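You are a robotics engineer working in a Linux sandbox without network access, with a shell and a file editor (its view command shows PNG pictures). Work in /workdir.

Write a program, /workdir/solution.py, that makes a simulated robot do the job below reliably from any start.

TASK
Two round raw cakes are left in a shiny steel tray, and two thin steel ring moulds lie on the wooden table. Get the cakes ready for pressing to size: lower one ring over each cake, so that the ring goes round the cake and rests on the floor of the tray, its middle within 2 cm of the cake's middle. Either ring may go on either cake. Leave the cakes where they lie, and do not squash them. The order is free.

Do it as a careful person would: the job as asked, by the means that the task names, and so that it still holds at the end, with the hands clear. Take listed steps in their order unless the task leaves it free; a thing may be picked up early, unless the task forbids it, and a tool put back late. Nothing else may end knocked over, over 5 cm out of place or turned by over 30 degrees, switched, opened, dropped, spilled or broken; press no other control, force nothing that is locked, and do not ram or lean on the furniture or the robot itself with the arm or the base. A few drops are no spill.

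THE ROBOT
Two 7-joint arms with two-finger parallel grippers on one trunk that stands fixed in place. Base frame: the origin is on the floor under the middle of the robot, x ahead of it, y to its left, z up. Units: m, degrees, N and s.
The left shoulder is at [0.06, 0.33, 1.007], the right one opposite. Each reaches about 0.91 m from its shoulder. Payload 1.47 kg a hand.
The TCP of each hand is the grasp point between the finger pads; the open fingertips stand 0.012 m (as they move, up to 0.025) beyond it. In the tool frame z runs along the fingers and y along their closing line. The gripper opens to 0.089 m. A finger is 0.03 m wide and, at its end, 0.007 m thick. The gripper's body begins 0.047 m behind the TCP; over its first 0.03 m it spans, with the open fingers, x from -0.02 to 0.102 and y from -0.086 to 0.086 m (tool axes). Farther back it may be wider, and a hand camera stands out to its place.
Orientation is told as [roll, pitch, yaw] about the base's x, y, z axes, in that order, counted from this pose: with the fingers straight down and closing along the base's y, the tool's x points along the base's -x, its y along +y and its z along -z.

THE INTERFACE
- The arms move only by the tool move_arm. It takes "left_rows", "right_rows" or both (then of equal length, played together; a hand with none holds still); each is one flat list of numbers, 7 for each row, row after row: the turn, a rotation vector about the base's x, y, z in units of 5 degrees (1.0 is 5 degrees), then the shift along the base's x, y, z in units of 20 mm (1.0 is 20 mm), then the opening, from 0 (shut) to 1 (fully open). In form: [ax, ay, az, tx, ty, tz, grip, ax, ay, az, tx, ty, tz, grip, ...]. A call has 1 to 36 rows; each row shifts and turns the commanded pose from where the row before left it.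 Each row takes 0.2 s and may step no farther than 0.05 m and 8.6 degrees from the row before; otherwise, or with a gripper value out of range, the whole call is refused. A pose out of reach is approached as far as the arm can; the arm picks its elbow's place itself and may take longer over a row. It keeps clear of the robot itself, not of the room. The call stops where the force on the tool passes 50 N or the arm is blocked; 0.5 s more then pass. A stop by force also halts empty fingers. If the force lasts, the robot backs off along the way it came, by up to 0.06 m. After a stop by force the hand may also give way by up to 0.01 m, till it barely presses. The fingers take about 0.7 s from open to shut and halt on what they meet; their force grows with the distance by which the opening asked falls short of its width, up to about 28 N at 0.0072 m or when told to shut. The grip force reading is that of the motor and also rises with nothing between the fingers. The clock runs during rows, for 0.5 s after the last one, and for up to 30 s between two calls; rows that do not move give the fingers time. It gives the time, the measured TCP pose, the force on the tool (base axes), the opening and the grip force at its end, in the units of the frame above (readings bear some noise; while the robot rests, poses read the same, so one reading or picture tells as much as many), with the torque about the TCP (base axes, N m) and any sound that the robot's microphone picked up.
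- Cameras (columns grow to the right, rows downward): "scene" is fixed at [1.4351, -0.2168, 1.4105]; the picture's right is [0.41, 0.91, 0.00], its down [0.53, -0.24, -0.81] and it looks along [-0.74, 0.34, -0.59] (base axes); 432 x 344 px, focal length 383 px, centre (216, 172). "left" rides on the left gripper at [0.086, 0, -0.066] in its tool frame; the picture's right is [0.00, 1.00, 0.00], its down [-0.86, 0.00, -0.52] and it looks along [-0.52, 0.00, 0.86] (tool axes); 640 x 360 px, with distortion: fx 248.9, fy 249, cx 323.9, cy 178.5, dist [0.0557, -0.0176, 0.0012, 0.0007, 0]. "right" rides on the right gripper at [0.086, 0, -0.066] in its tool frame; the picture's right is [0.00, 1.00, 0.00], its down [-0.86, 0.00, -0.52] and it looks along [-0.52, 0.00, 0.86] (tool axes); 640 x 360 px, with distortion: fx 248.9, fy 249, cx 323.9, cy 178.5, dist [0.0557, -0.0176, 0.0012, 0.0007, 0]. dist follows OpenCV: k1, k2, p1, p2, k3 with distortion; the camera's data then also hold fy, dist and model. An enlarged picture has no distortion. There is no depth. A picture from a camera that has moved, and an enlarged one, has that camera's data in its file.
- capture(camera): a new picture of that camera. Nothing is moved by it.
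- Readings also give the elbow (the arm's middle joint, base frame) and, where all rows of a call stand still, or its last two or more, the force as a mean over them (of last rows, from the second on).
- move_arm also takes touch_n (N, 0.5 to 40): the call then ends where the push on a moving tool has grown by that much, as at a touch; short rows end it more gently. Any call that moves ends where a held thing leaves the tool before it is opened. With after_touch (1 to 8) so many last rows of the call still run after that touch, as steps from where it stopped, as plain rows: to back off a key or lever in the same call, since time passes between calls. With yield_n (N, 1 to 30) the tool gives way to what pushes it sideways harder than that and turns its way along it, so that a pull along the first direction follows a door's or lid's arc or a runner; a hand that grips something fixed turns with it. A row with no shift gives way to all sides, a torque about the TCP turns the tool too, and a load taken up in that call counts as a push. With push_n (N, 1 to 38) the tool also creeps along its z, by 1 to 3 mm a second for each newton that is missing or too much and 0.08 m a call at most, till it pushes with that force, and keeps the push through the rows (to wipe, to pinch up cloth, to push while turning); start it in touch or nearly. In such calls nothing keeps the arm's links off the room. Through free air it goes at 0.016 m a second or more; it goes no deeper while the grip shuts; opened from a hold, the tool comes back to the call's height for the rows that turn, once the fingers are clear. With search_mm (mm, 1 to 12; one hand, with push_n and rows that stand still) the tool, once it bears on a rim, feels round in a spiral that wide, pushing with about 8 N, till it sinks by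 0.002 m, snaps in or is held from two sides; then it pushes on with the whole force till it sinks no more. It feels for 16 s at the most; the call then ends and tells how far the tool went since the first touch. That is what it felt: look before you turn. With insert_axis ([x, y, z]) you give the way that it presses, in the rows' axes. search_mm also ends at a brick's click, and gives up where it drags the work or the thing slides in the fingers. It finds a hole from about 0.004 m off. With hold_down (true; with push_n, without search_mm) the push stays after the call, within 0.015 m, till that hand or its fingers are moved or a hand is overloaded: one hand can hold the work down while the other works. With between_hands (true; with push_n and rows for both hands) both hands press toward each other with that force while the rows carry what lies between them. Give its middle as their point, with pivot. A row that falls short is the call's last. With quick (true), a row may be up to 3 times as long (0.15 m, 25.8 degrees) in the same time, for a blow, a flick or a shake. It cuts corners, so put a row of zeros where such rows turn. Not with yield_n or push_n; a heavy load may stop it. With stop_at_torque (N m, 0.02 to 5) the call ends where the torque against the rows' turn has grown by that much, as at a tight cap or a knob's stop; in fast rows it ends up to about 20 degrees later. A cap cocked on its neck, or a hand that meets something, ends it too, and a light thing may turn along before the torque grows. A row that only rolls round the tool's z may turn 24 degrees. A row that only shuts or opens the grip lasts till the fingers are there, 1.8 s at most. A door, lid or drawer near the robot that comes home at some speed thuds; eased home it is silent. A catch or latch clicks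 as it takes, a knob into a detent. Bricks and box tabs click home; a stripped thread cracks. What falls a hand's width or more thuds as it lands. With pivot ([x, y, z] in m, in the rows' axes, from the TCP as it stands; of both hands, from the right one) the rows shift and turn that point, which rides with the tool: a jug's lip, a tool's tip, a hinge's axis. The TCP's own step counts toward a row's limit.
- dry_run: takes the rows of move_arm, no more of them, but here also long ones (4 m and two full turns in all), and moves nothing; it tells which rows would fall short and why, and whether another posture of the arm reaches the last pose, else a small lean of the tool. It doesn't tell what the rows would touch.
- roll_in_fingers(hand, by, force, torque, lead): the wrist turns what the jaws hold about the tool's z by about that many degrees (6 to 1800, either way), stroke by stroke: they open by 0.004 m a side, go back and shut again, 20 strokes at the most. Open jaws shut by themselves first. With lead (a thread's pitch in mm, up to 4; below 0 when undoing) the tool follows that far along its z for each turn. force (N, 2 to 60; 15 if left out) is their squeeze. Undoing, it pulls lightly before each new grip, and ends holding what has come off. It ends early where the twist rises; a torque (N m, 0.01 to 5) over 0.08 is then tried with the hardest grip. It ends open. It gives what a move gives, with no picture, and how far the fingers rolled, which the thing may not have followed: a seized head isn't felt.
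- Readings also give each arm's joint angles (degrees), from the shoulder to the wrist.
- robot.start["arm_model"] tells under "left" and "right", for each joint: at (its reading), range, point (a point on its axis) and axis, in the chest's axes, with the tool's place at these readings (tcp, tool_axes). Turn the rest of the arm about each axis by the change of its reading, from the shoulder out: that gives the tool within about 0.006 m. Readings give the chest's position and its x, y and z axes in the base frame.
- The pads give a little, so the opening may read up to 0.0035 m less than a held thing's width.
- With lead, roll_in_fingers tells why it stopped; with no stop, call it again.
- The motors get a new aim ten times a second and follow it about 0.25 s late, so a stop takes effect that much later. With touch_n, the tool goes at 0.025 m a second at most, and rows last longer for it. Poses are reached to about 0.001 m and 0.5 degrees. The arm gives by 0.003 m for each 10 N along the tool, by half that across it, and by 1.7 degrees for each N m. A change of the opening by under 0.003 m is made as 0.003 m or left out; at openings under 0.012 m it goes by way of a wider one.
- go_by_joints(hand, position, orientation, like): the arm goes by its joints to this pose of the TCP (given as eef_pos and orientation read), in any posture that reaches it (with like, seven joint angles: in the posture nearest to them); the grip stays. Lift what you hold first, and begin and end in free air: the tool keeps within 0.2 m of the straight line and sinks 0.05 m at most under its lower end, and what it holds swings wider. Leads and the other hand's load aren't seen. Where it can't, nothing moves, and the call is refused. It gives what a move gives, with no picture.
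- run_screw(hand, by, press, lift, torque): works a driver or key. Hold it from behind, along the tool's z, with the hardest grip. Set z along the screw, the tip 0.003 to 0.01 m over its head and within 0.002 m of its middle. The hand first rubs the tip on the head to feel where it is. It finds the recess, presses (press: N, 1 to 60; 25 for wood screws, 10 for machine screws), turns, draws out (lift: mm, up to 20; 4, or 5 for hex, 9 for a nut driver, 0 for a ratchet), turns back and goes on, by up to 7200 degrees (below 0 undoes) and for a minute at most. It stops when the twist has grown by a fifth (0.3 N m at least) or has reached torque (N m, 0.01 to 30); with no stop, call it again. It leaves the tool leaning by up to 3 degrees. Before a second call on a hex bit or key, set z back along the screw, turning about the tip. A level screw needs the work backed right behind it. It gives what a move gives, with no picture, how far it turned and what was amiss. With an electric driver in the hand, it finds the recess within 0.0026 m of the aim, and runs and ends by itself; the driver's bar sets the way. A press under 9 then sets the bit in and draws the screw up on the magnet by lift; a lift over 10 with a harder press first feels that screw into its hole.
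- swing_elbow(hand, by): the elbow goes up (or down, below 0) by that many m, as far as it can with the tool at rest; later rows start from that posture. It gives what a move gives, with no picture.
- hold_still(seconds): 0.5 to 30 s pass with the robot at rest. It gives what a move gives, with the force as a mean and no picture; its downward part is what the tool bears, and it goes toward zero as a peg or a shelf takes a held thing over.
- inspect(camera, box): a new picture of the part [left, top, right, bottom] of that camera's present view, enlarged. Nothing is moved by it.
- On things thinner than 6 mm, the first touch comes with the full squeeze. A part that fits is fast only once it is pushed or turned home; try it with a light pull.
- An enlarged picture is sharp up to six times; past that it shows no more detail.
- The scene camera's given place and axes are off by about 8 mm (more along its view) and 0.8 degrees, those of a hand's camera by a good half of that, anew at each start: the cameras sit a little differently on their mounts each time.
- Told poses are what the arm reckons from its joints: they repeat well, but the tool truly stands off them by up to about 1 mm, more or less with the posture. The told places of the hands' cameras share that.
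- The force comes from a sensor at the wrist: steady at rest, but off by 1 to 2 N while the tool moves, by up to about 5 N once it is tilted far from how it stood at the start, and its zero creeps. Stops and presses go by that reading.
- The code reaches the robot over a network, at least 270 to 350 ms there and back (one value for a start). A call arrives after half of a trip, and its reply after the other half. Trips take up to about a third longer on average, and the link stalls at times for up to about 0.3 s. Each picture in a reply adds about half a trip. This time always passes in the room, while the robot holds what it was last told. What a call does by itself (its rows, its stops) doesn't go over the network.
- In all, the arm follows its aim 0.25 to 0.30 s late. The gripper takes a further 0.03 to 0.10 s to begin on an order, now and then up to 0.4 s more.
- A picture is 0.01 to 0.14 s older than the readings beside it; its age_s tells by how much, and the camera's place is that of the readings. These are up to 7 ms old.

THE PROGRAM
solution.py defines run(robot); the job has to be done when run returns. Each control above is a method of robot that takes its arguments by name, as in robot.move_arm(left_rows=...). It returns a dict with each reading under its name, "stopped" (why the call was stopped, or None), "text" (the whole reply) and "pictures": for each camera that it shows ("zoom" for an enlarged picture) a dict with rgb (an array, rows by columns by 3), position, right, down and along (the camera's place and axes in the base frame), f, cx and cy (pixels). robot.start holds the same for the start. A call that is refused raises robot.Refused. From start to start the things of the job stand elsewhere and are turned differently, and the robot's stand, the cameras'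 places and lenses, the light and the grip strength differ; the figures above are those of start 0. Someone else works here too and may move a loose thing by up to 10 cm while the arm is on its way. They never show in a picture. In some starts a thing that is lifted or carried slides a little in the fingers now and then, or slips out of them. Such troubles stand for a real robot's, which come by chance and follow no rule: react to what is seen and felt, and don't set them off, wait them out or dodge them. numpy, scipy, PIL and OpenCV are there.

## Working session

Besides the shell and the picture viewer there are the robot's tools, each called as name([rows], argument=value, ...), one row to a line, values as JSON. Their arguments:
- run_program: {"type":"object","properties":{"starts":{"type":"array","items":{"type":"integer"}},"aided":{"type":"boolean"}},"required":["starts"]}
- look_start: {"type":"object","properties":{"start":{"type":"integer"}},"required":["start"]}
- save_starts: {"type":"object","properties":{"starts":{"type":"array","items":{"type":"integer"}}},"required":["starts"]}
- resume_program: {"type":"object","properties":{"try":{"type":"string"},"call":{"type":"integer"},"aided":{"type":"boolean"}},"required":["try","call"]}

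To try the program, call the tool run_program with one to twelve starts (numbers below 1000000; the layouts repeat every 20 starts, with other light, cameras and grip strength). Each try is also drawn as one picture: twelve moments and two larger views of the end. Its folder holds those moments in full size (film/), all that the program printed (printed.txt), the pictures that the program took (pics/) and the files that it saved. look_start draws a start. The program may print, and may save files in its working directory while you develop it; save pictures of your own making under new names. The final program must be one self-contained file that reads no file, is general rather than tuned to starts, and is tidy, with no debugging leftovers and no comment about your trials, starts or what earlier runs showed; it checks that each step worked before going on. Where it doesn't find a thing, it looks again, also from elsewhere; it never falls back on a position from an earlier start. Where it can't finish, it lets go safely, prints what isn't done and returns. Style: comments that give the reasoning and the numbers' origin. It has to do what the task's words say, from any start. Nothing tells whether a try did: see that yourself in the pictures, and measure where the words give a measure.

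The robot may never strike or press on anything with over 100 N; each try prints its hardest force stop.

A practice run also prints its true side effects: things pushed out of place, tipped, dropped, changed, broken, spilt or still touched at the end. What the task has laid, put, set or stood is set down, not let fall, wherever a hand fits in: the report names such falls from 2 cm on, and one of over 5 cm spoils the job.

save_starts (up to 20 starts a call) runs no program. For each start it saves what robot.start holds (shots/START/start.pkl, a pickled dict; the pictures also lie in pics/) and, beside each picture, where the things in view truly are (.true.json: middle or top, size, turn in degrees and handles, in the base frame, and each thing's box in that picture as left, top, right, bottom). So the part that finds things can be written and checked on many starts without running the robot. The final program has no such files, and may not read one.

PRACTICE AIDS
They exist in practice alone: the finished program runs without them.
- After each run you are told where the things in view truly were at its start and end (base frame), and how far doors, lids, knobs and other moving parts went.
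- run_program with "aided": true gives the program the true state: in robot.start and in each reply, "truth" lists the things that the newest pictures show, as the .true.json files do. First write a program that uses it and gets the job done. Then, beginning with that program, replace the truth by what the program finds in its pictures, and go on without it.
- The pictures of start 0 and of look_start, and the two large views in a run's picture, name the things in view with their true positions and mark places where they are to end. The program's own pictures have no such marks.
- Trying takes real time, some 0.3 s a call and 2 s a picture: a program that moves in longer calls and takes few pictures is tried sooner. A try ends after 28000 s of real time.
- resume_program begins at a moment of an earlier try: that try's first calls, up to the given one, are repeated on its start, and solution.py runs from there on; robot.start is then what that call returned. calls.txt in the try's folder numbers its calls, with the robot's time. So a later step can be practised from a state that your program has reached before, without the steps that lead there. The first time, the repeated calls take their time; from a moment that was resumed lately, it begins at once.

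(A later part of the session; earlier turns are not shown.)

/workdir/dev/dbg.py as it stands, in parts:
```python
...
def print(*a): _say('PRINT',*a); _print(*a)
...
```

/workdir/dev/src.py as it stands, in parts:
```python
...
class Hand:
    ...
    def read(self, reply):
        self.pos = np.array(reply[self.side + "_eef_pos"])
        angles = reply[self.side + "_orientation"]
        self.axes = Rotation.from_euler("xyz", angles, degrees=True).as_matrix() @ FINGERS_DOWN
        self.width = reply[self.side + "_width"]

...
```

```bash
cd /workdir && cat runs/005_start2/log.txt | cut -c1-230
```

```text
t 2.5 send<go [0.3896, 0.4203, 1.118] [-0.2, 0.0, 0.0] F [-0.2, 0.0, 0.2] w 0.0888 q [  36  -34  -35  116  -18   93 -176] 
t 4.6 send<go [0.5119, -0.2782, 1.0995] [0.0, -0.1, -0.2] F [-0.1, -0.2, -0.1] w 0.0888 q [  99  -30  -72   99  -28   91 -150] 
t 8.6 unfold<take_over [0.4656, -0.0998, 1.0998] [-0.1, 30.9, -150.6] F [0.0, 0.0, -0.1] w 0.0888 q [ 31 -25  -1 131  -1  43   1] 
t 9.7 send<go [0.4655, -0.0996, 1.0982] [-0.1, 30.9, -150.5] F [0.0, -0.1, -0.1] w 0.0888 q [ 31 -25  -1 132  -1  42   1] 
  pic 0 look<look_from_over
t 14.6 send<go [0.6454, 0.0006, 1.0996] [0.0, 30.9, -150.5] F [0.0, 0.0, -0.2] w 0.0888 q [30 16 -1 88  0 46  0] 
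  pic 1 look<look_from_over
t 21.5 send<go [0.6453, 0.0645, 0.8788] [0.4, 31.1, -145.8] F [0.0, 0.0, -0.1] w 0.0888 q [33 34  1 98 -2 17  1] 
  pic 2 look<look_from_over
t 24.7 send<go [0.7407, -0.0283, 0.8787] [0.0, 31.0, -156.0] F [0.1, -0.1, -0.2] w 0.0888 q [24 41  0 86  1 22 -1] 
  pic 3 look<look_from_over
    survey (np.float64(0.76), [[0.531, -0.104, 0.779], [0.645, -0.16, 0.779]], [[0.678, 0.087, 0.776], [0.778, -0.012, 0.776]])
t 27.9 send<go [0.4584, -0.1378, 0.9574] [0.3, 31.3, -154.1] F [0.3, 0.0, -0.3] w 0.0888 q [ 25 -21   1 153   0  17   0] 
  pic 4 look<look_from_over
t 31.9 send<go [0.5309, -0.1045, 0.8594] [0.2, 31.1, -154.0] F [0.0, 0.0, 0.0] w 0.0888 q [ 24   8   1 142  -2  -1   2] 
  pic 5 look<measure_ring
    measure_ring (array([ 0.5315, -0.1035,  0.7775]), (array([ 6.5, -1.5,  3.5]), 0))
t 35.5 send<go [0.5314, -0.104, 0.8636] [0.0, 31.4, -124.5] F [0.1, 0.0, 0.0] w 0.0888 q [-26  12  51 136  38  12 -69] 
  pic 6 look<measure_ring
    measure_ring (array([ 0.531 , -0.1013,  0.7775]), (array([6. , 0.7, 3.5]), 0))
t 39.3 send<go [0.5441, -0.13, 0.8583] [-23.2, 28.8, -166.1] F [0.1, 0.1, 0.1] w 0.0888 q [-30  14  53 135  57  12 -55] 
  pic 7 look<measure_ring
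    measure_ring (array([ 0.5319, -0.1046,  0.7762]), (array([ 6.9, -2.6,  2.2]), 0))
t 43.3 send<go [0.5324, -0.105, 0.8636] [-0.2, 31.0, 175.4] F [0.2, 0.0, -0.4] w 0.0888 q [ 74  11 -48 136 -38  13  69] 
  pic 8 look<measure_ring
    measure_ring (array([ 0.5304, -0.1058,  0.7775]), (array([ 5.4, -3.8,  3.5]), 0))
t 47.2 send<go [0.519, -0.077, 0.8583] [23.1, 28.9, -142.6] F [0.1, -0.2, 0.0] w 0.0888 q [ 78  13 -49 135 -60  12  57] 
  pic 9 look<measure_ring
    measure_ring (array([ 0.5306, -0.1024,  0.7784]), (array([ 5.6, -0.4,  4.4]), 0))
t 51.5 send<go [0.5309, -0.1038, 0.8628] [-0.1, 30.8, -154.5] F [0.2, 0.0, 0.0] w 0.0888 q [ 26   7   0 142   1   0  -1] 
  pic 10 look<measure_ring
    measure_ring (array([ 0.5314, -0.1032,  0.7779]), (array([ 6.4, -1.2,  3.9]), 0))
    calibrate (array([-5. , -2.7,  1.2]), np.float64(0.76), (array([ 1.8, -0.8,  0. ]), 0))
t 56.7 send<feel_toward [0.5262, -0.1018, 0.8065] [-0.2, 30.8, -154.5] F [0.1, -0.1, -0.1] w 0.0888 q [ 27  17   0 143   1 -10   0] 
  pic 11 look<measure_ring
    measure_ring (array([ 0.5267, -0.1024,  0.7739]), (array([ 1.7, -0.4, -0.1]), 0))
t 61.5 send<feel_toward [0.5264, -0.1022, 0.7788] [-0.1, 30.8, -154.5] F [-0.1, 0.0, 0.1] w 0.0888 q [ 27  22   0 142   1 -15   0] stopped in row 17 (right hand): the force on the tool changed by as much as
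  pic 12 look<measure_ring
    measure_ring (array([ 0.527 , -0.1024,  0.7737]), (array([ 2. , -0.4, -0.3]), 0))
t 63.1 send<go [0.5267, -0.1027, 0.786] [0.3, 31.1, -154.3] F [0.0, -0.2, -0.1] w 0.0888 q [ 28  21  -1 142   1 -14   0] 
t 65.1 send<set_opening [0.5268, -0.1019, 0.7856] [0.3, 31.2, -154.3] F [-0.1, 0.0, -0.1] w 0.0672 q [ 28  21  -1 142   1 -14   0] 
    grip_ring (array([-4.5, -2.7,  0.2]), np.float64(0.7608))
t 66.7 send<go [0.5268, -0.1019, 0.8438] [0.3, 31.2, -154.3] F [0.0, 0.0, -0.2] w 0.0672 q [ 30  10  -4 143   2  -4  -1] 
  pic 13 look<lift_ring
    measure_held (array([  0.5,  -0.5, -11. ]), -0.4, (array([ 1.3, -0.4,  0.8]), 0))
t 70.3 send<go [0.6883, 0.0937, 0.8442] [-0.1, 31.2, -150.1] F [0.2, -0.1, 0.1] w 0.0668 q [38 47 -4 82  1 20  5] 
  pic 14 look<set_ring
    track_cake (array([0.6724, 0.0876, 0.7768]), (array([ 1.4, -0.4, -0.2]), None))
    measure_held (array([ -1. ,  -0. , -11.8]), 0.0, (array([ 1.3, -0.3,  0.4]), 1))
t 73.0 send<go [0.6732, 0.0876, 0.8235] [-0.2, 31.2, -150.1] F [-0.1, -0.1, -0.1] w 0.0668 q [38 46 -4 87  1 16  5] 
  pic 15 look<set_ring
    track_cake (array([0.672 , 0.0879, 0.7768]), (array([ 1. , -0.1, -0.2]), None))
    measure_held (array([ -1.8,  -1.2, -12.8]), 3.4, (array([ 1.4, -0.6,  0.7]), 5))
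t 81.1 send<feel_toward [0.6732, 0.0884, 0.7906] [-0.1, 31.2, -150.0] F [-0.2, 0.0, 1.0] w 0.0668 q [38 50 -4 87  1 13  5] stopped in row 31 (right hand): the force on the tool changed by as much as
  pic 16 look<set_ring
    measure_held (array([ -1. ,  -1.3, -13.1]), -2.6, (array([ 2.2,  0.1, -0.5]), 0))
t 83.5 send<set_opening [0.6732, 0.0884, 0.7906] [-0.1, 31.1, -150.1] F [0.0, 0.0, 0.0] w 0.0888 q [38 50 -4 87  1 13  5] 
t 85.3 send<go [0.6732, 0.0878, 0.8611] [-0.1, 31.1, -150.1] F [-0.2, 0.1, 0.1] w 0.0888 q [38 42 -5 87  1 20  5] 
t 87.3 send<go [0.6395, 0.065, 0.8797] [-0.1, 30.7, -145.7] F [-0.2, 0.1, -0.1] w 0.0888 q [35 33 -1 99  1 18 -1] 
  pic 17 look<look_from_over
    track_cake (array([0.6753, 0.0884, 0.7768]), (array([ 4.3,  0.4, -0.2]), None))
t 90.6 send<go [0.5664, -0.183, 0.9595] [0.0, 31.1, -163.8] F [-0.1, 0.2, -0.3] w 0.0888 q [ 26  -5 -10 137  -2  17   2] 
  pic 18 look<look_from_over
t 93.8 send<go [0.6417, -0.1591, 0.8606] [0.0, 30.7, -139.6] F [-0.1, -0.1, -0.2] w 0.0888 q [ 15  21   1 118  43  17 -63] 
  pic 19 look<measure_ring
    measure_ring (array([ 0.6415, -0.158 ,  0.7752]), (array([ 1.5, -1. ,  1.2]), 0))
t 97.7 send<feel_toward [0.6419, -0.1579, 0.8082] [-0.1, 30.7, -139.6] F [0.1, -0.1, 0.0] w 0.0888 q [ 11  28   7 117  51  11 -72] 
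  pic 20 look<measure_ring
    measure_ring (array([ 0.6413, -0.1577,  0.7748]), (array([ 1.3, -0.7,  0.8]), 0))
t 102.6 send<feel_toward [0.6416, -0.1575, 0.779] [0.0, 30.6, -139.5] F [-0.2, 0.0, 0.3] w 0.0888 q [  9  32  10 116  56   8 -78] stopped in row 17 (right hand): the force on the tool changed by as much as
  pic 21 look<measure_ring
    measure_ring (array([ 0.6416, -0.1577,  0.7749]), (array([ 1.6, -0.7,  0.9]), 0))
t 104.3 send<go [0.6408, -0.1582, 0.7854] [0.1, 31.3, -139.5] F [-0.2, -0.2, -0.2] w 0.0888 q [  8  31  11 116  57   8 -79] 
t 106.3 send<set_opening [0.6415, -0.1586, 0.7861] [0.1, 31.4, -139.5] F [0.0, -0.1, -0.1] w 0.0668 q [  8  31  11 116  57   8 -79] 
    grip_ring (array([-4.4, -2.7,  0.2]), np.float64(0.761))
t 108.5 send<go [0.6411, -0.1584, 0.8439] [0.1, 31.4, -139.5] F [-0.2, -0.1, -0.3] w 0.0668 q [ 14  23   3 118  48  15 -68] 
  pic 22 look<lift_ring
    measure_held (array([  1.8,   0. , -11.2]), -0.8, (array([ 1.9, -0.4,  0.7]), 0))
t 112.5 send<go [0.7892, -0.0104, 0.8443] [0.2, 31.0, -176.3] F [-0.3, -0.1, -0.3] w 0.0668 q [ 45  63 -34  61  26  35  14] 
  pic 23 look<set_ring
    track_cake (array([ 0.7729, -0.0111,  0.777 ]), (array([ 1.9, -0.1,  2. ]), None))
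    measure_held (array([  0.9,  -1.7, -11.7]), 0.4, (array([ 1.1, -1.1,  0.6]), 1))
t 115.8 send<go [0.7724, -0.0091, 0.8233] [0.2, 31.0, -176.2] F [-0.3, 0.0, -0.2] w 0.0668 q [ 48  61 -34  68  26  30  13] 
  pic 24 look<set_ring
    track_cake (array([ 0.7732, -0.0104,  0.777 ]), (array([2.2, 0.6, 2. ]), None))
    measure_held (array([  0.7,  -0.3, -11.5]), 0.4, (array([ 1.1, -0.4,  0.8]), 1))
t 124.0 send<feel_toward [0.7723, -0.0086, 0.7904] [0.1, 31.0, -176.3] F [0.1, 0.2, 0.5] w 0.0668 q [ 47  64 -33  68  27  27  14] stopped in row 32 (right hand): the force on the tool changed by as much as
  pic 25 look<set_ring
    measure_held (array([  1.2,  -0.6, -12.2]), -1.5, (array([ 1.5, -0.2,  0.2]), 0))
t 126.2 send<set_opening [0.7723, -0.0086, 0.7903] [0.2, 31.0, -176.2] F [-0.3, 0.0, -0.2] w 0.0888 q [ 47  64 -33  67  27  27  14] 
t 127.9 send<go [0.772, -0.0098, 0.8605] [0.2, 30.9, -176.3] F [-0.3, 0.0, -0.5] w 0.0888 q [ 48  57 -35  68  24  33  14] 
t 129.5 send<go [0.7367, -0.0273, 0.8802] [-0.2, 31.0, -155.7] F [-0.2, 0.0, -0.2] w 0.0888 q [ 40  42 -20  86  27  25 -18] 
  pic 26 look<look_from_over
    track_cake (array([ 0.7707, -0.0119,  0.777 ]), (array([-0.3, -0.9,  2. ]), None))
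t 132.3 send<go [0.6419, 0.0664, 0.88] [-0.3, 31.1, -145.9] F [-0.4, 0.0, -0.2] w 0.0888 q [ 52  35 -19  97  27  19 -18] 
  pic 27 look<look_from_over
    track_cake (array([0.6751, 0.0886, 0.777 ]), (array([ 4.1,  0.6, -0. ]), None))
t 134.9 send<go [0.7341, -0.028, 0.8807] [-0.3, 31.0, -155.8] F [-0.5, 0.5, 0.2] w 0.0888 q [ 41  42 -20  87  28  24 -18] 
  pic 28 look<look_from_over
    track_cake (array([ 0.7707, -0.0112,  0.777 ]), (array([-0.3, -0.2,  2. ]), None))
PRINT Both rings lie round their cakes, 4 and 3 mm off the middle.
t 138.2 send<go [0.7342, -0.0288, 1.0073] [-0.1, 31.0, -155.9] F [-0.1, -0.2, -0.4] w 0.0888 q [ 42  34 -25  78  21  40 -12] 
```

View /workdir/runs/005_start2/film.png

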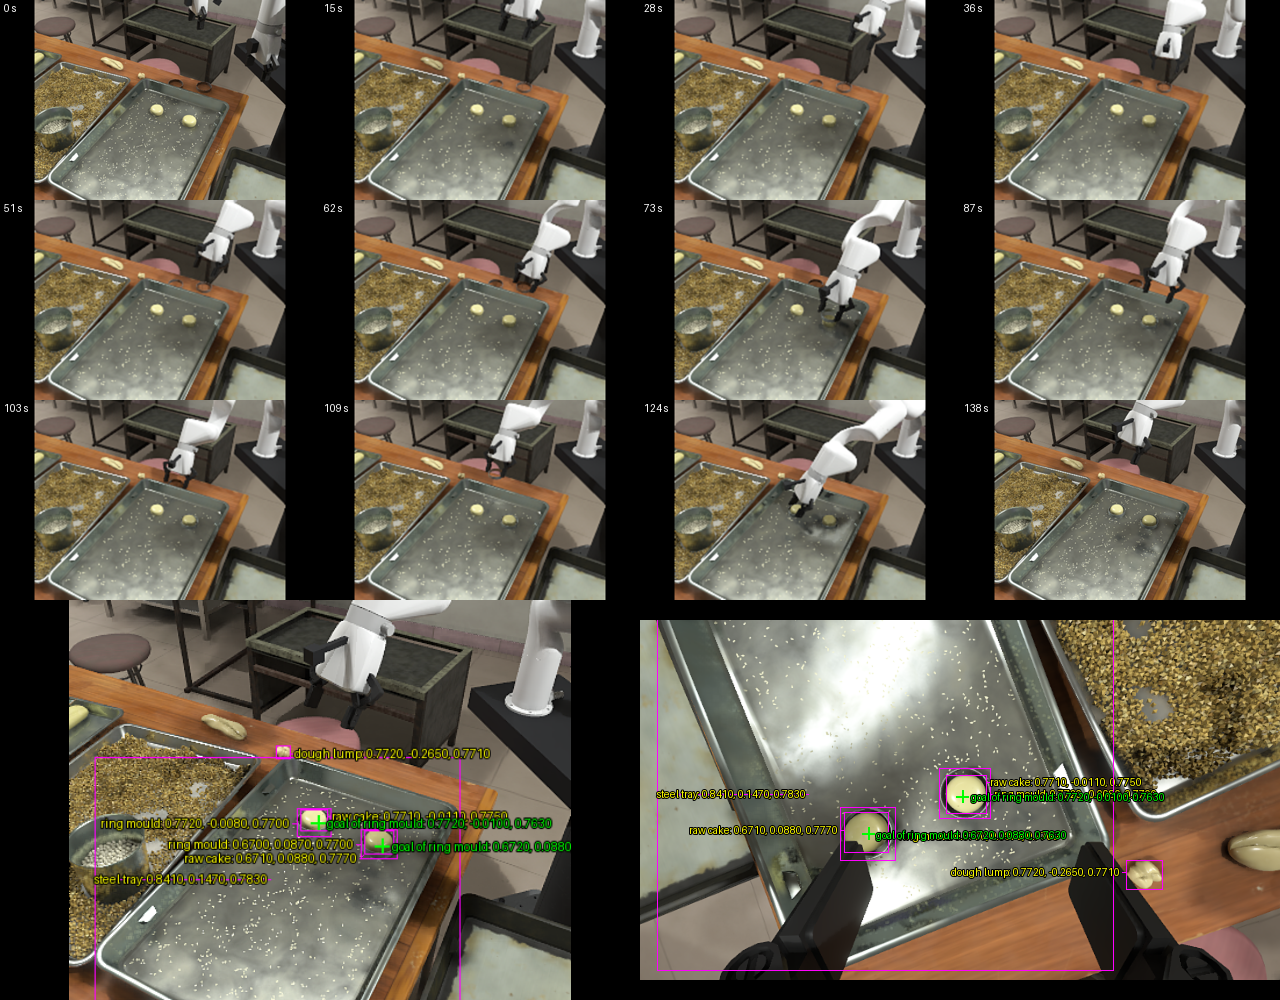

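```bash
cd /workdir && cat runs/005_start8/log.txt | cut -c1-210 | sed 's/q \[.*\] //' | sed -n 28,175p
```

```text
  pic 9 look<measure_ring
    measure_ring (array([ 0.5311, -0.0304,  0.775 ]), (array([-3.9,  4.6,  1. ]), 0))
t 46.0 send<go [0.5308, -0.0314, 0.8643] [0.4, 30.9, -147.5] F [-0.3, 0.2, -0.1] w 0.0888 
  pic 10 look<measure_ring
    measure_ring (array([ 0.5314, -0.0311,  0.7776]), (array([-3.6,  3.9,  3.6]), 0))
    calibrate (array([-1.5,  5.3,  2.8]), np.float64(0.7603), (array([-0.6, -0.5,  0.3]), 0))
t 51.1 send<feel_toward [0.5345, -0.0363, 0.8078] [0.4, 30.9, -147.5] F [0.2, -0.6, 0.3] w 0.0888 
  pic 11 look<measure_ring
    measure_ring (array([ 0.5339, -0.0359,  0.7739]), (array([-1.1, -0.9, -0.1]), 0))
t 55.8 send<feel_toward [0.5347, -0.0359, 0.7787] [0.3, 30.9, -147.5] F [0.0, 0.0, 0.3] w 0.0888 stopped in row 16 (right hand): the force on the tool changed by as much as
  pic 12 look<measure_ring
    measure_ring (array([ 0.5339, -0.036 ,  0.7734]), (array([-1.1, -1. , -0.6]), 0))
t 57.4 send<go [0.5333, -0.0363, 0.7858] [-0.2, 30.9, -147.8] F [0.2, -0.1, 0.2] w 0.0888 
t 59.4 send<set_opening [0.5337, -0.0362, 0.7863] [-0.2, 30.9, -147.8] F [0.0, 0.1, 0.2] w 0.0672 
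    grip_ring (array([-0.9,  5.3,  1.7]), np.float64(0.7607))
t 60.9 send<go [0.533, -0.0363, 0.8441] [-0.2, 30.9, -147.8] F [0.0, 0.3, -0.1] w 0.0668 
  pic 13 look<lift_ring
PRINT Setback: the ring is not to be seen in the fingers.
t 62.6 send<feel_toward [0.5336, -0.0361, 0.8431] [-0.2, 30.9, -147.8] F [-0.1, 0.2, 0.0] w 0.0572 stopped in row 1 (right hand): the held thing left the tool; the commanded 
PRINT While putting the ring back, the ring slipped out of the fingers.
t 64.0 send<set_opening [0.5336, -0.0362, 0.8431] [-0.2, 30.9, -147.8] F [-0.1, 0.2, 0.1] w 0.0888 
t 65.0 send<go [0.5329, -0.0364, 0.8604] [-0.2, 30.9, -147.8] F [0.1, 0.0, 0.0] w 0.0888 
t 66.8 send<go [0.4638, -0.0738, 0.9601] [-0.2, 31.0, -147.8] F [0.1, 0.1, 0.1] w 0.0888 
  pic 14 look<look_from_over
t 69.2 send<go [0.5354, -0.0338, 0.8607] [-0.2, 31.1, -148.2] F [0.0, 0.3, 0.4] w 0.0888 
  pic 15 look<measure_ring
    measure_ring (array([ 0.5343, -0.0352,  0.7758]), (array([ 0.3, -0.2,  1.8]), 0))
t 73.1 send<feel_toward [0.5342, -0.0351, 0.8089] [-0.2, 31.1, -148.2] F [0.0, 0.2, 0.2] w 0.0888 
  pic 16 look<measure_ring
    measure_ring (array([ 0.5341, -0.0354,  0.7754]), (array([ 0.1, -0.4,  1.4]), 0))
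t 78.2 send<feel_toward [0.5344, -0.0346, 0.7782] [-0.1, 31.1, -148.2] F [0.1, 0.2, 0.6] w 0.0888 stopped in row 18 (right hand): the force on the tool changed by as much as
  pic 17 look<measure_ring
    measure_ring (array([ 0.5336, -0.0353,  0.7751]), (array([-0.4, -0.3,  1.1]), 0))
t 79.8 send<go [0.5332, -0.0361, 0.7851] [-0.2, 31.1, -148.2] F [0.1, 0.1, 0.2] w 0.0888 
t 81.8 send<set_opening [0.5335, -0.0359, 0.7856] [0.4, 31.1, -147.9] F [0.1, 0.2, 0.3] w 0.0668 
    grip_ring (array([-1.3,  5.4,  2.5]), np.float64(0.7602))
t 83.5 send<go [0.533, -0.0363, 0.8439] [0.4, 31.1, -147.9] F [0.3, 0.0, 0.1] w 0.0584 stopped in row 3 (right hand): the held thing left the tool; the commanded 
PRINT Setback: the ring slipped out of the fingers.
t 84.7 send<set_opening [0.5331, -0.0363, 0.8439] [0.4, 31.1, -147.9] F [0.2, 0.2, 0.0] w 0.0884 
t 85.8 send<go [0.5329, -0.0367, 0.86] [0.4, 31.1, -147.9] F [0.2, -0.1, 0.1] w 0.0884 
t 87.6 send<go [0.4666, -0.0769, 0.9597] [-0.1, 30.9, -148.2] F [0.1, 0.1, 0.1] w 0.0884 
  pic 18 look<look_from_over
t 89.9 send<go [0.5308, -0.026, 0.8597] [-0.2, 31.0, -147.2] F [0.2, 0.9, -0.1] w 0.0884 
  pic 19 look<measure_ring
    measure_ring (array([ 0.5301, -0.027 ,  0.7748]), (array([ 0.1, -0. ,  0.8]), 0))
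t 93.8 send<feel_toward [0.5303, -0.0272, 0.8085] [-0.2, 31.0, -147.2] F [0.1, 0.2, 0.3] w 0.0884 
  pic 20 look<measure_ring
    measure_ring (array([ 0.5296, -0.0275,  0.7743]), (array([-0.4, -0.5,  0.3]), 0))
t 98.6 send<feel_toward [0.5306, -0.0267, 0.7785] [-0.1, 31.0, -147.2] F [0.0, 0.2, 0.7] w 0.0884 stopped in row 17 (right hand): the force on the tool changed by as much as
  pic 21 look<measure_ring
    measure_ring (array([ 0.5294, -0.0276,  0.7739]), (array([-0.6, -0.6, -0.1]), 0))
t 100.2 send<go [0.5289, -0.028, 0.7849] [-0.2, 31.0, -147.2] F [-0.4, -0.1, 0.3] w 0.0884 
t 101.6 send<set_opening [0.5286, -0.0281, 0.7853] [0.0, 31.0, -147.2] F [0.1, 0.1, 0.0] w 0.0668 
    grip_ring (array([-1.1,  5.4,  2. ]), np.float64(0.7605))
t 103.0 send<go [0.529, -0.0285, 0.8434] [0.1, 31.0, -147.1] F [0.1, 0.0, 0.2] w 0.0652 
  pic 22 look<lift_ring
    measure_held (array([  3.9,   1.3, -28.9]), 10.1, (array([-0.1,  5.8, 40.5]), 0))
PRINT Setback: the ring slid 18 mm in the fingers.
t 104.7 send<feel_toward [0.5288, -0.0283, 0.8432] [0.0, 31.0, -147.1] F [-0.1, 0.2, 0.7] w 0.058 stopped in row 1 (right hand): the held thing left the tool; the commanded 
PRINT While putting the ring back, the ring slipped out of the fingers.
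t 106.0 send<set_opening [0.5287, -0.0284, 0.8435] [0.1, 31.0, -147.1] F [0.0, 0.0, 0.1] w 0.0888 
t 107.0 send<go [0.5285, -0.0285, 0.8599] [0.1, 31.0, -147.1] F [-0.2, -0.1, 0.6] w 0.0888 
t 108.8 send<go [0.4634, -0.0699, 0.9595] [0.1, 31.0, -147.1] F [0.2, -0.2, 0.1] w 0.0888 
  pic 23 look<look_from_over
t 111.1 send<go [0.5341, -0.0329, 0.861] [0.1, 31.0, -147.6] F [0.3, 0.3, 0.7] w 0.0888 
  pic 24 look<measure_ring
    measure_ring (array([ 0.5333, -0.0334,  0.7755]), (array([ 0.3, -0.4,  1.5]), 0))
t 114.9 send<feel_toward [0.5337, -0.0333, 0.8086] [0.1, 31.0, -148.1] F [0.0, 0.1, 0.3] w 0.0888 
  pic 25 look<measure_ring
    measure_ring (array([ 0.5327, -0.0338,  0.7749]), (array([-0.3, -0.8,  0.9]), 0))
t 119.8 send<feel_toward [0.534, -0.0329, 0.7784] [0.0, 31.0, -148.1] F [0.0, 0.1, 0.2] w 0.0888 stopped in row 17 (right hand): the force on the tool changed by as much as
  pic 26 look<measure_ring
    measure_ring (array([ 0.5326, -0.0337,  0.7745]), (array([-0.4, -0.7,  0.5]), 0))
t 121.4 send<go [0.532, -0.0341, 0.7848] [0.1, 31.0, -147.6] F [0.1, -0.4, -0.2] w 0.0888 
t 123.3 send<set_opening [0.5322, -0.0338, 0.7851] [0.1, 31.0, -147.5] F [-0.1, 0.1, 0.2] w 0.0668 
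    grip_ring (array([-1.1,  5.4,  2.1]), np.float64(0.7604))
t 124.8 send<go [0.5321, -0.0337, 0.8438] [0.0, 30.9, -147.6] F [0.1, 0.2, -0.1] w 0.0668 
  pic 27 look<lift_ring
    measure_held (array([  0.6,  -0.9, -10.7]), 0.4, (array([-0.3, -0.6,  1.1]), 0))
t 128.3 send<go [0.6767, 0.1698, 0.8438] [-0.1, 31.1, -149.1] F [0.3, 0.3, -0.1] w 0.0668 
  pic 28 look<set_ring
    track_cake (array([0.6704, 0.158 , 0.7764]), (array([-0.6, -1. , -0.6]), None))
    measure_held (array([ -0.1,  -0.5, -10.9]), 0.0, (array([-0.4, -0.7,  0.9]), 0))
t 130.8 send<go [0.6706, 0.1582, 0.8229] [-0.1, 31.1, -149.1] F [-0.1, 0.0, 0.1] w 0.0668 
  pic 29 look<set_ring
    track_cake (array([0.6697, 0.1584, 0.7764]), (array([-1.3, -0.6, -0.6]), None))
    measure_held (array([  0. ,  -0.6, -11.3]), -1.1, (array([-0.4, -0.4,  0.6]), 0))
t 138.9 send<feel_toward [0.6709, 0.1589, 0.7889] [0.0, 31.1, -149.0] F [0.6, 0.0, 1.0] w 0.0668 stopped in row 32 (right hand): the force on the tool changed by as much as
  pic 30 look<set_ring
    measure_held (array([  0.3,  -0.6, -11.4]), -1.5, (array([-0.8, -0.7, -0.5]), 0))
t 141.1 send<set_opening [0.6709, 0.1588, 0.7889] [0.0, 31.1, -149.0] F [0.2, -0.3, 0.4] w 0.0888 
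t 142.7 send<go [0.6699, 0.1582, 0.8598] [0.0, 31.0, -149.0] F [0.0, -0.1, 0.6] w 0.0888 
t 144.0 send<go [0.639, 0.1326, 0.8789] [0.1, 30.8, -141.4] F [-0.3, -0.1, -0.2] w 0.0888 
  pic 31 look<look_from_over
    track_cake (array([0.6739, 0.1585, 0.7764]), (array([ 2.9, -0.5, -0.6]), None))
t 148.2 send<go [0.5616, -0.1527, 0.9596] [0.2, 31.1, -160.5] F [0.3, 0.3, 0.4] w 0.0888 
  pic 32 look<look_from_over
t 151.3 send<go [0.6373, -0.1282, 0.8616] [0.2, 31.1, -160.5] F [0.1, 0.0, 0.2] w 0.0888 
  pic 33 look<measure_ring
    measure_ring (array([ 0.6377, -0.1288,  0.7751]), (array([-0.3, -0.8,  1.1]), 0))
t 156.0 send<feel_toward [0.6376, -0.1286, 0.8077] [0.1, 31.1, -160.5] F [0.3, 0.2, 0.2] w 0.0888 
  pic 34 look<measure_ring
    measure_ring (array([ 0.6373, -0.1289,  0.7748]), (array([-0.7, -0.9,  0.8]), 0))
t 160.7 send<feel_toward [0.6369, -0.1286, 0.7783] [0.1, 31.1, -160.5] F [0.1, 0.4, 0.4] w 0.0888 stopped in row 16 (right hand): the force on the tool changed by as much as
  pic 35 look<measure_ring
    measure_ring (array([ 0.6371, -0.1288,  0.7744]), (array([-0.9, -0.8,  0.4]), 0))
t 162.3 send<go [0.6372, -0.1287, 0.786] [-0.4, 31.0, -160.7] F [-0.1, 0.3, 0.0] w 0.0888 
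t 164.2 send<set_opening [0.6371, -0.1288, 0.785] [-0.4, 31.0, -160.8] F [0.0, 0.2, 0.3] w 0.0668 
    grip_ring (array([-1.2,  5.3,  2.3]), np.float64(0.7603))
t 165.7 send<go [0.6376, -0.1292, 0.8435] [-0.3, 30.8, -160.7] F [0.2, -0.1, 0.2] w 0.0668 
  pic 36 look<lift_ring
    measure_held (array([  0.3,  -0.2, -10.1]), 0.0, (array([-0.1, -0.4,  0.4]), 0))
t 169.3 send<go [0.778, 0.0713, 0.8409] [0.2, 30.7, -150.9] F [0.4, 0.2, -0.2] w 0.0668 
  pic 37 look<set_ring
    track_cake (array([0.7712, 0.0603, 0.7763]), (array([0.2, 1.3, 1.3]), None))
    measure_held (array([ 0.5, -1.2, -9.8]), -0.4, (array([-0.5, -0.9,  0.1]), 1))
t 172.1 send<go [0.7707, 0.0607, 0.822] [0.2, 30.8, -150.9] F [0.1, 0.2, 0.1] w 0.0668 
  pic 38 look<set_ring
    track_cake (array([0.7715, 0.0604, 0.7763]), (array([0.5, 1.4, 1.3]), None))
    measure_held (array([ -0.2,  -0.7, -11. ]), -0.4, (array([-0.5, -1. , -0. ]), 1))
t 180.2 send<feel_toward [0.7717, 0.0614, 0.7885] [0.1, 30.8, -151.0] F [0.2, 0.1, 1.3] w 0.0668 stopped in row 31 (right hand): the force on the tool changed by as much as
  pic 39 look<set_ring
    measure_held (array([  0.1,  -0.8, -10.4]), -1.5, (array([-0.2, -1.4,  0.1]), 1))
t 182.3 send<set_opening [0.7717, 0.0614, 0.7885] [0.1, 30.8, -150.9] F [-0.1, 0.1, 0.3] w 0.0888 
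t 184.0 send<go [0.771, 0.0612, 0.8604] [0.1, 30.8, -150.9] F [0.0, 0.2, 0.2] w 0.0888 
t 185.4 send<go [0.7357, 0.0411, 0.8792] [-0.4, 31.2, -151.2] F [0.1, 0.0, 0.3] w 0.0888 
  pic 40 look<look_from_over
    track_cake (array([0.7745, 0.0617, 0.7763]), (array([3.5, 2.7, 1.3]), None))
t 187.9 send<go [0.6428, 0.1332, 0.8801] [0.0, 30.9, -141.5] F [0.1, 0.3, 0.5] w 0.0888 
  pic 41 look<look_from_over
    track_cake (array([0.6717, 0.1579, 0.7763]), (array([ 0.7, -1.1, -0.7]), None))
t 190.5 send<go [0.7393, 0.043, 0.8795] [0.0, 31.1, -151.2] F [0.0, 0.1, 0.3] w 0.0888 
  pic 42 look<look_from_over
    track_cake (array([0.7741, 0.0617, 0.7763]), (array([3.1, 2.7, 1.3]), None))
PRINT Both rings lie round their cakes, 1 and 2 mm off the middle.
t 193.7 send<go [0.7393, 0.0421, 1.0069] [0.1, 31.1, -151.2] F [0.2, 0.0, -0.1] w 0.0888 
```

```bash
cd /workdir && cat > dev/pics.py <<'E'
import pickle,sys,numpy as np,cv2
out,d,cols,sc=sys.argv[1],sys.argv[2],int(sys.argv[3]),float(sys.argv[4]); crop=eval(sys.argv[5])
L=pickle.load(open(d+'/log.pkl','rb')); ims=[]
for i in map(int,sys.argv[6:]):
    e=L[i]; im=e['pic']['rgb'][:,:,::-1]
    if crop: im=im[crop[1]:crop[3],crop[0]:crop[2]]
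    im=cv2.resize(im,None,fx=sc,fy=sc,interpolation=cv2.INTER_AREA if sc<1 else cv2.INTER_CUBIC)
    cv2.putText(im,str(i),(3,14),0,0.5,(255,0,255),1); ims.append(im)
    print(i,e['t'],e['pos'],e['w'],e['pic'].get('age_s'),[(t['centre'],t.get('tilt')) for t in e['truth'] if t['name']=='ring mould'])
while len(ims)%cols: ims.append(ims[0]*0)
cv2.imwrite(out,np.vstack([np.hstack(ims[i:i+cols]) for i in range(0,len(ims),cols)]))
E
python dev/pics.py dev/o.png runs/005_start8 2 1.5 "(110,100,540,360)" 12 13 22 27; cat runs/005_start8/calls.txt | sed -n 28,40p | cut -c1-300
```

```text
12 55.8 [ 0.5347 -0.0359  0.7787] 0.0888 0.041 [([0.535, -0.035, 0.767], 0), ([0.638, -0.128, 0.767], 0)]
13 60.9 [ 0.533  -0.0363  0.8441] 0.0668 0.029 [([0.535, -0.035, 0.773], 3), ([0.638, -0.128, 0.767], 0)]
22 103.0 [ 0.529  -0.0285  0.8434] 0.0652 0.043 [([0.533, -0.033, 0.767], 0), ([0.638, -0.128, 0.767], 0)]
27 124.8 [ 0.5321 -0.0337  0.8438] 0.0668 0.052 [([0.533, -0.034, 0.825], 0), ([0.638, -0.128, 0.767], 0)]
28 55.8 s move_arm
29 56.1 s capture
30 57.4 s move_arm
31 59.4 s move_arm
32 60.9 s move_arm
33 61.2 s capture
34 62.6 s move_arm
35 64.0 s move_arm
36 65.0 s move_arm
37 66.8 s move_arm
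38 67.1 s capture
39 69.2 s move_arm
40 69.5 s capture
```

View /workdir/dev/o.png

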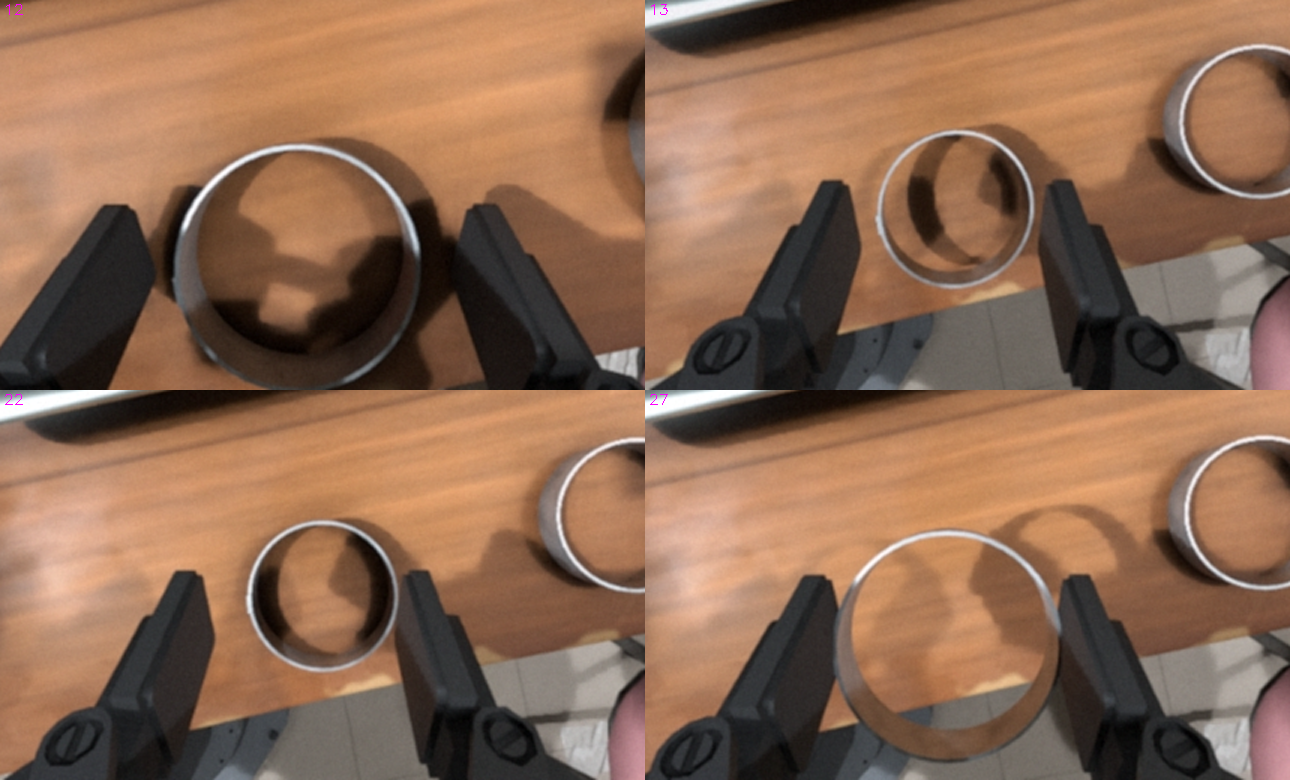

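```bash
cd /workdir && cat > dev/summ.py <<'E'
import sys,re,pickle,numpy as np
for d in sys.argv[1:]:
    L=open(d+'/log.txt').read().split('\n')
    out=[]; last=''
    err={'measure_ring':[], 'measure_held':[], 'track_cake':[]}; cal=False
    for l in L:
        s=l.strip()
        if s.startswith('t '): last=s
        if s.startswith('calibrate'):
            cal=True; v=re.findall(r'array\(\[([^\]]*)\]',s); out.append('cal['+re.sub(r'\s+','',v[0])+'] err['+re.sub(r'\s+','',v[-1])+']')
        if s.startswith('measure_held'):
            v=re.findall(r'array\(\[([^\]]*)\]',s); z=float(v[0].split(',')[2]); tip=re.search(r'\]\), (-?[\d.]+),',s).group(1)
            out.append('h%.0f/%.0f'%(-z,float(tip)))
        if s.startswith('grip_ring'): out.append('| GRIP')
        k=s.split(' ')[0]
        if k in err and cal:
            v=re.findall(r'array\(\[([^\]]*)\]',s)
            if len(v)>1: err[k].append(np.abs([float(x) for x in v[-1].split(',')]))
        if s.startswith('PRINT') and 'Both' not in s: out.append('<<'+s[6:]+' @'+' '.join(last.split(' ')[1:2])+'>>')
        if s.startswith('REFUSED'): out.append(s[:100])
    print(d.split('/')[-1],' '.join(out),'| maxerr',{k[-4:]:np.max(v,axis=0).tolist() for k,v in err.items() if v})
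E
python dev/summ.py runs/005_*
```

```text
005_start2 cal[-5.,-2.7,1.2] err[1.8,-0.8,0.] | GRIP h11/-0 h12/0 h13/3 h13/-3 | GRIP h11/-1 h12/0 h12/0 h12/-2 | maxerr {'ring': [2.0, 1.0, 1.2], 'held': [2.2, 1.1, 0.8], 'cake': [4.3, 0.9, 2.0]}
005_start7 cal[-5.5,1.6,6.6] err[0.8,0.3,0.8] | GRIP h11/-0 h10/0 h11/-0 h11/-2 | GRIP h11/0 h11/0 h11/-0 h10/-4 | maxerr {'ring': [1.2, 1.2, 0.9], 'held': [0.8, 1.4, 1.0], 'cake': [3.7, 3.2, 1.3]}
005_start8 cal[-1.5,5.3,2.8] err[-0.6,-0.5,0.3] | GRIP <<Setback: the ring is not to be seen in the fingers. @60.9>> <<While putting the ring back, the ring slipped out of the fingers. @62.6>> | GRIP <<Setback: the ring slipped out of the fingers. @83.5>> | GRIP h29/10 <<Setback: the ring slid 18 mm in the fingers. @103.0>> <<While putting the ring back, the ring slipped out of the fingers. @104.7>> | GRIP h11/0 h11/0 h11/-1 h11/-2 | GRIP h10/0 h10/-0 h11/-0 h10/-2 | maxerr {'ring': [1.1, 1.0, 1.8], 'held': [0.8, 5.8, 40.5], 'cake': [3.5, 2.7, 1.3]}
```

run_program(starts=[0,1,3,4,6,9,10,11,12,13,14,18], aided=true)

```text
start 0: the program ran to its end; ended at 139 s after 70 calls; force stops 0; side effects: none; picture: runs/006_start0/film.png
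truly, at the start (base frame, m): ring mould middle [0.501, -0.021, 0.767], turned 77.0 degrees; tray bottom top [0.841, 0.217, 0.763], turned -44.0 degrees; ring mould middle [0.594, -0.123, 0.767], turned -51.0 degrees; raw cake middle [0.671, 0.159, 0.777]; raw cake middle [0.771, 0.059, 0.775]; dough lump middle [0.772, -0.195, 0.771]; dough strip middle [0.884, -0.345, 0.769]
truly, at the end (base frame, m): ring mould middle [0.671, 0.159, 0.77], turned 72.0 degrees; tray bottom top [0.841, 0.217, 0.763], turned -44.0 degrees; ring mould middle [0.772, 0.061, 0.77], turned -44.0 degrees; raw cake middle [0.671, 0.159, 0.777]; raw cake middle [0.771, 0.059, 0.775]; steel tray middle [0.841, 0.217, 0.783], turned -44.0 degrees; dough lump middle [0.772, -0.195, 0.771]
Both rings lie round their cakes, 3 and 1 mm off the middle.

start 1: the program ran to its end; ended at 173 s after 92 calls; force stops 0; side effects: none; picture: runs/006_start1/film.png
truly, at the start (base frame, m): ring mould middle [0.466, -0.033, 0.767], turned 107.0 degrees; tray bottom top [0.876, 0.111, 0.763], turned -44.0 degrees; ring mould middle [0.597, -0.179, 0.767], turned -98.0 degrees; raw cake middle [0.707, 0.053, 0.777]; raw cake middle [0.806, -0.047, 0.775]
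truly, at the end (base frame, m): ring mould middle [0.707, 0.053, 0.77], turned -79.0 degrees; tray bottom top [0.876, 0.111, 0.763], turned -44.0 degrees; ring mould middle [0.808, -0.045, 0.77], turned 103.0 degrees; raw cake middle [0.707, 0.053, 0.777]; raw cake middle [0.806, -0.047, 0.775]; steel tray middle [0.876, 0.111, 0.783], turned -44.0 degrees; dough lump middle [0.808, -0.301, 0.771]
Setback: the ring is no longer where it lay.
Setback: the ring slid 5 mm in the fingers.
Both rings lie round their cakes, 3 and 3 mm off the middle.

start 3: the program ran to its end; ended at 141 s after 70 calls; force stops 0; side effects: none; picture: runs/006_start3/film.png
truly, at the start (base frame, m): ring mould middle [0.401, -0.012, 0.767], turned -145.0 degrees; tray bottom top [0.805, 0.111, 0.763], turned -44.0 degrees; ring mould middle [0.473, -0.116, 0.767], turned -156.0 degrees; raw cake middle [0.636, 0.053, 0.777]; raw cake middle [0.736, -0.047, 0.775]; steel tray middle [0.805, 0.111, 0.783], turned -44.0 degrees; dough lump middle [0.737, -0.301, 0.771]
truly, at the end (base frame, m): ring mould middle [0.635, 0.053, 0.77], turned -150.0 degrees; tray bottom top [0.805, 0.111, 0.763], turned -44.0 degrees; ring mould middle [0.736, -0.045, 0.77], turned -157.0 degrees; raw cake middle [0.636, 0.053, 0.777]; raw cake middle [0.736, -0.047, 0.775]; steel tray middle [0.805, 0.111, 0.783], turned -44.0 degrees; dough lump middle [0.737, -0.301, 0.771]
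Both rings lie round their cakes, 3 and 3 mm off the middle.

start 4: the program ran to its end; ended at 173 s after 92 calls; force stops 0; side effects: none; picture: runs/006_start4/film.png
truly, at the start (base frame, m): ring mould middle [0.491, -0.087, 0.767], turned -110.0 degrees; tray bottom top [0.841, 0.147, 0.763], turned -44.0 degrees; ring mould middle [0.607, -0.199, 0.767], turned 44.0 degrees; raw cake middle [0.671, 0.088, 0.777]; raw cake middle [0.771, -0.011, 0.775]
truly, at the end (base frame, m): ring mould middle [0.671, 0.088, 0.77], turned -91.0 degrees; tray bottom top [0.841, 0.147, 0.763], turned -44.0 degrees; ring mould middle [0.771, -0.01, 0.77], turned 35.0 degrees; raw cake middle [0.671, 0.088, 0.777]; raw cake middle [0.771, -0.011, 0.775]; steel tray middle [0.841, 0.147, 0.783], turned -44.0 degrees; dough lump middle [0.772, -0.265, 0.771]
Setback: the ring slipped out of the fingers.
Setback: the ring is no longer where it lay.
Both rings lie round their cakes, 3 and 3 mm off the middle.

start 6: the program ran to its end; ended at 193 s after 98 calls; force stops 0; side effects: none; picture: runs/006_start6/film.png
truly, at the start (base frame, m): ring mould middle [0.479, -0.01, 0.767], turned 25.0 degrees; tray bottom top [0.841, 0.147, 0.763], turned -44.0 degrees; ring mould middle [0.608, -0.144, 0.767], turned -47.0 degrees; raw cake middle [0.671, 0.088, 0.777]; raw cake middle [0.771, -0.011, 0.775]
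truly, at the end (base frame, m): ring mould middle [0.672, 0.089, 0.77], turned 27.0 degrees; tray bottom top [0.841, 0.147, 0.763], turned -44.0 degrees; ring mould middle [0.771, -0.011, 0.77], turned -85.0 degrees; raw cake middle [0.671, 0.088, 0.777]; raw cake middle [0.771, -0.011, 0.775]; steel tray middle [0.841, 0.147, 0.783], turned -44.0 degrees; dough lump middle [0.772, -0.265, 0.771]
Setback: the ring slipped out of the fingers.
Setback: the ring slipped out of the fingers.
Both rings lie round their cakes, 2 and 3 mm off the middle.

start 9: the program ran to its end; ended at 144 s after 72 calls; force stops 0; side effects: none; picture: runs/006_start9/film.png
truly, at the start (base frame, m): ring mould middle [0.489, -0.053, 0.767], turned 134.0 degrees; tray bottom top [0.841, 0.147, 0.763], turned -44.0 degrees; ring mould middle [0.605, -0.125, 0.767], turned 40.0 degrees; raw cake middle [0.671, 0.088, 0.777]; raw cake middle [0.771, -0.011, 0.775]; dough lump middle [0.772, -0.265, 0.771]
truly, at the end (base frame, m): ring mould middle [0.671, 0.089, 0.77], turned 34.0 degrees; tray bottom top [0.841, 0.147, 0.763], turned -44.0 degrees; ring mould middle [0.772, -0.01, 0.77], turned 125.0 degrees; raw cake middle [0.671, 0.088, 0.777]; raw cake middle [0.771, -0.011, 0.775]; steel tray middle [0.841, 0.147, 0.783], turned -44.0 degrees; dough lump middle [0.772, -0.265, 0.771]
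Both rings lie round their cakes, 3 and 3 mm off the middle.

start 10: the program ran to its end; ended at 148 s after 77 calls; force stops 0; side effects: none; picture: runs/006_start10/film.png
truly, at the start (base frame, m): ring mould middle [0.467, -0.03, 0.767], turned 130.0 degrees; tray bottom top [0.841, 0.147, 0.763], turned -44.0 degrees; ring mould middle [0.603, -0.165, 0.767], turned 169.0 degrees; raw cake middle [0.671, 0.088, 0.777]; raw cake middle [0.771, -0.011, 0.775]; dough lump middle [0.772, -0.265, 0.771]
truly, at the end (base frame, m): ring mould middle [0.671, 0.089, 0.77], turned 157.0 degrees; tray bottom top [0.841, 0.147, 0.763], turned -44.0 degrees; ring mould middle [0.772, -0.009, 0.77], turned 153.0 degrees; raw cake middle [0.671, 0.088, 0.777]; raw cake middle [0.771, -0.011, 0.775]; steel tray middle [0.841, 0.147, 0.783], turned -44.0 degrees; dough lump middle [0.772, -0.265, 0.771]
Setback: the ring is no longer where it lay.
Both rings lie round their cakes, 3 and 4 mm off the middle.

start 11: the program ran to its end; ended at 136 s after 70 calls; force stops 0; side effects: none; picture: runs/006_start11/film.png
truly, at the start (base frame, m): ring mould middle [0.395, -0.065, 0.767], turned -18.0 degrees; tray bottom top [0.805, 0.111, 0.763], turned -44.0 degrees; ring mould middle [0.546, -0.161, 0.767], turned 170.0 degrees; raw cake middle [0.636, 0.053, 0.777]; raw cake middle [0.736, -0.047, 0.775]; dough lump middle [0.737, -0.301, 0.771]; dough strip middle [0.848, -0.451, 0.769]
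truly, at the end (base frame, m): ring mould middle [0.636, 0.053, 0.77], turned 176.0 degrees; tray bottom top [0.805, 0.111, 0.763], turned -44.0 degrees; ring mould middle [0.736, -0.045, 0.77], turned -25.0 degrees; raw cake middle [0.636, 0.053, 0.777]; raw cake middle [0.736, -0.047, 0.775]; steel tray middle [0.805, 0.111, 0.783], turned -44.0 degrees; dough lump middle [0.737, -0.301, 0.771]
Both rings lie round their cakes, 3 and 3 mm off the middle.

start 12: the program ran to its end; ended at 149 s after 77 calls; force stops 0; side effects: none; picture: runs/006_start12/film.png
truly, at the start (base frame, m): ring mould middle [0.471, -0.032, 0.767], turned -27.0 degrees; tray bottom top [0.841, 0.147, 0.763], turned -44.0 degrees; ring mould middle [0.572, -0.163, 0.767], turned -145.0 degrees; raw cake middle [0.671, 0.088, 0.777]; raw cake middle [0.771, -0.011, 0.775]
truly, at the end (base frame, m): ring mould middle [0.671, 0.088, 0.77], turned -33.0 degrees; tray bottom top [0.841, 0.147, 0.763], turned -44.0 degrees; ring mould middle [0.772, -0.009, 0.77], turned -179.0 degrees; raw cake middle [0.671, 0.088, 0.777]; raw cake middle [0.771, -0.011, 0.775]; steel tray middle [0.841, 0.147, 0.783], turned -44.0 degrees; dough lump middle [0.772, -0.265, 0.771]
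Setback: the ring is no longer where it lay.
Both rings lie round their cakes, 3 and 3 mm off the middle.

start 13: the program ran to its end; ended at 145 s after 70 calls; force stops 0; side effects: none; picture: runs/006_start13/film.png
truly, at the start (base frame, m): ring mould middle [0.46, -0.06, 0.767], turned -170.0 degrees; tray bottom top [0.841, 0.147, 0.763], turned -44.0 degrees; ring mould middle [0.617, -0.146, 0.767], turned -52.0 degrees; raw cake middle [0.671, 0.088, 0.777]; raw cake middle [0.771, -0.011, 0.775]; dough lump middle [0.772, -0.265, 0.771]
truly, at the end (base frame, m): ring mould middle [0.671, 0.089, 0.77], turned -60.0 degrees; tray bottom top [0.841, 0.147, 0.763], turned -44.0 degrees; ring mould middle [0.771, -0.01, 0.77], turned 137.0 degrees; raw cake middle [0.671, 0.088, 0.777]; raw cake middle [0.771, -0.011, 0.775]; steel tray middle [0.841, 0.147, 0.783], turned -44.0 degrees; dough lump middle [0.772, -0.265, 0.771]
Both rings lie round their cakes, 3 and 3 mm off the middle.

start 14: the program ran to its end; ended at 142 s after 70 calls; force stops 0; side effects: none; picture: runs/006_start14/film.png
truly, at the start (base frame, m): ring mould middle [0.467, 0.059, 0.767], turned 72.0 degrees; tray bottom top [0.841, 0.217, 0.763], turned -44.0 degrees; ring mould middle [0.571, -0.103, 0.767], turned 153.0 degrees; raw cake middle [0.671, 0.159, 0.777]; raw cake middle [0.771, 0.059, 0.775]
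truly, at the end (base frame, m): ring mould middle [0.672, 0.159, 0.77], turned 91.0 degrees; tray bottom top [0.841, 0.217, 0.763], turned -44.0 degrees; ring mould middle [0.771, 0.061, 0.77], turned 158.0 degrees; raw cake middle [0.671, 0.159, 0.777]; raw cake middle [0.771, 0.059, 0.775]; steel tray middle [0.841, 0.217, 0.783], turned -44.0 degrees; dough lump middle [0.772, -0.195, 0.771]
Both rings lie round their cakes, 4 and 3 mm off the middle.

start 18: the program ran to its end; ended at 253 s after 133 calls; force stops 0; side effects: none; picture: runs/006_start18/film.png
truly, at the start (base frame, m): ring mould middle [0.503, -0.042, 0.767], turned 88.0 degrees; tray bottom top [0.841, 0.147, 0.763], turned -44.0 degrees; ring mould middle [0.594, -0.127, 0.767], turned 115.0 degrees; raw cake middle [0.671, 0.088, 0.777]; raw cake middle [0.771, -0.011, 0.775]
truly, at the end (base frame, m): ring mould middle [0.671, 0.089, 0.77], turned 110.0 degrees; tray bottom top [0.841, 0.147, 0.763], turned -44.0 degrees; ring mould middle [0.771, -0.009, 0.77], turned 51.0 degrees; raw cake middle [0.671, 0.088, 0.777]; raw cake middle [0.771, -0.011, 0.775]; steel tray middle [0.841, 0.147, 0.783], turned -44.0 degrees; dough lump middle [0.772, -0.265, 0.771]
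Setback: the ring is no longer where it lay.
Setback: the ring slid 5 mm in the fingers.
Setback: the ring slipped out of the fingers.
Setback: a cake is not to be seen where it lay.
Setback: no loose ring is in view.
Both rings lie round their cakes, 3 and 4 mm off the middle.
```

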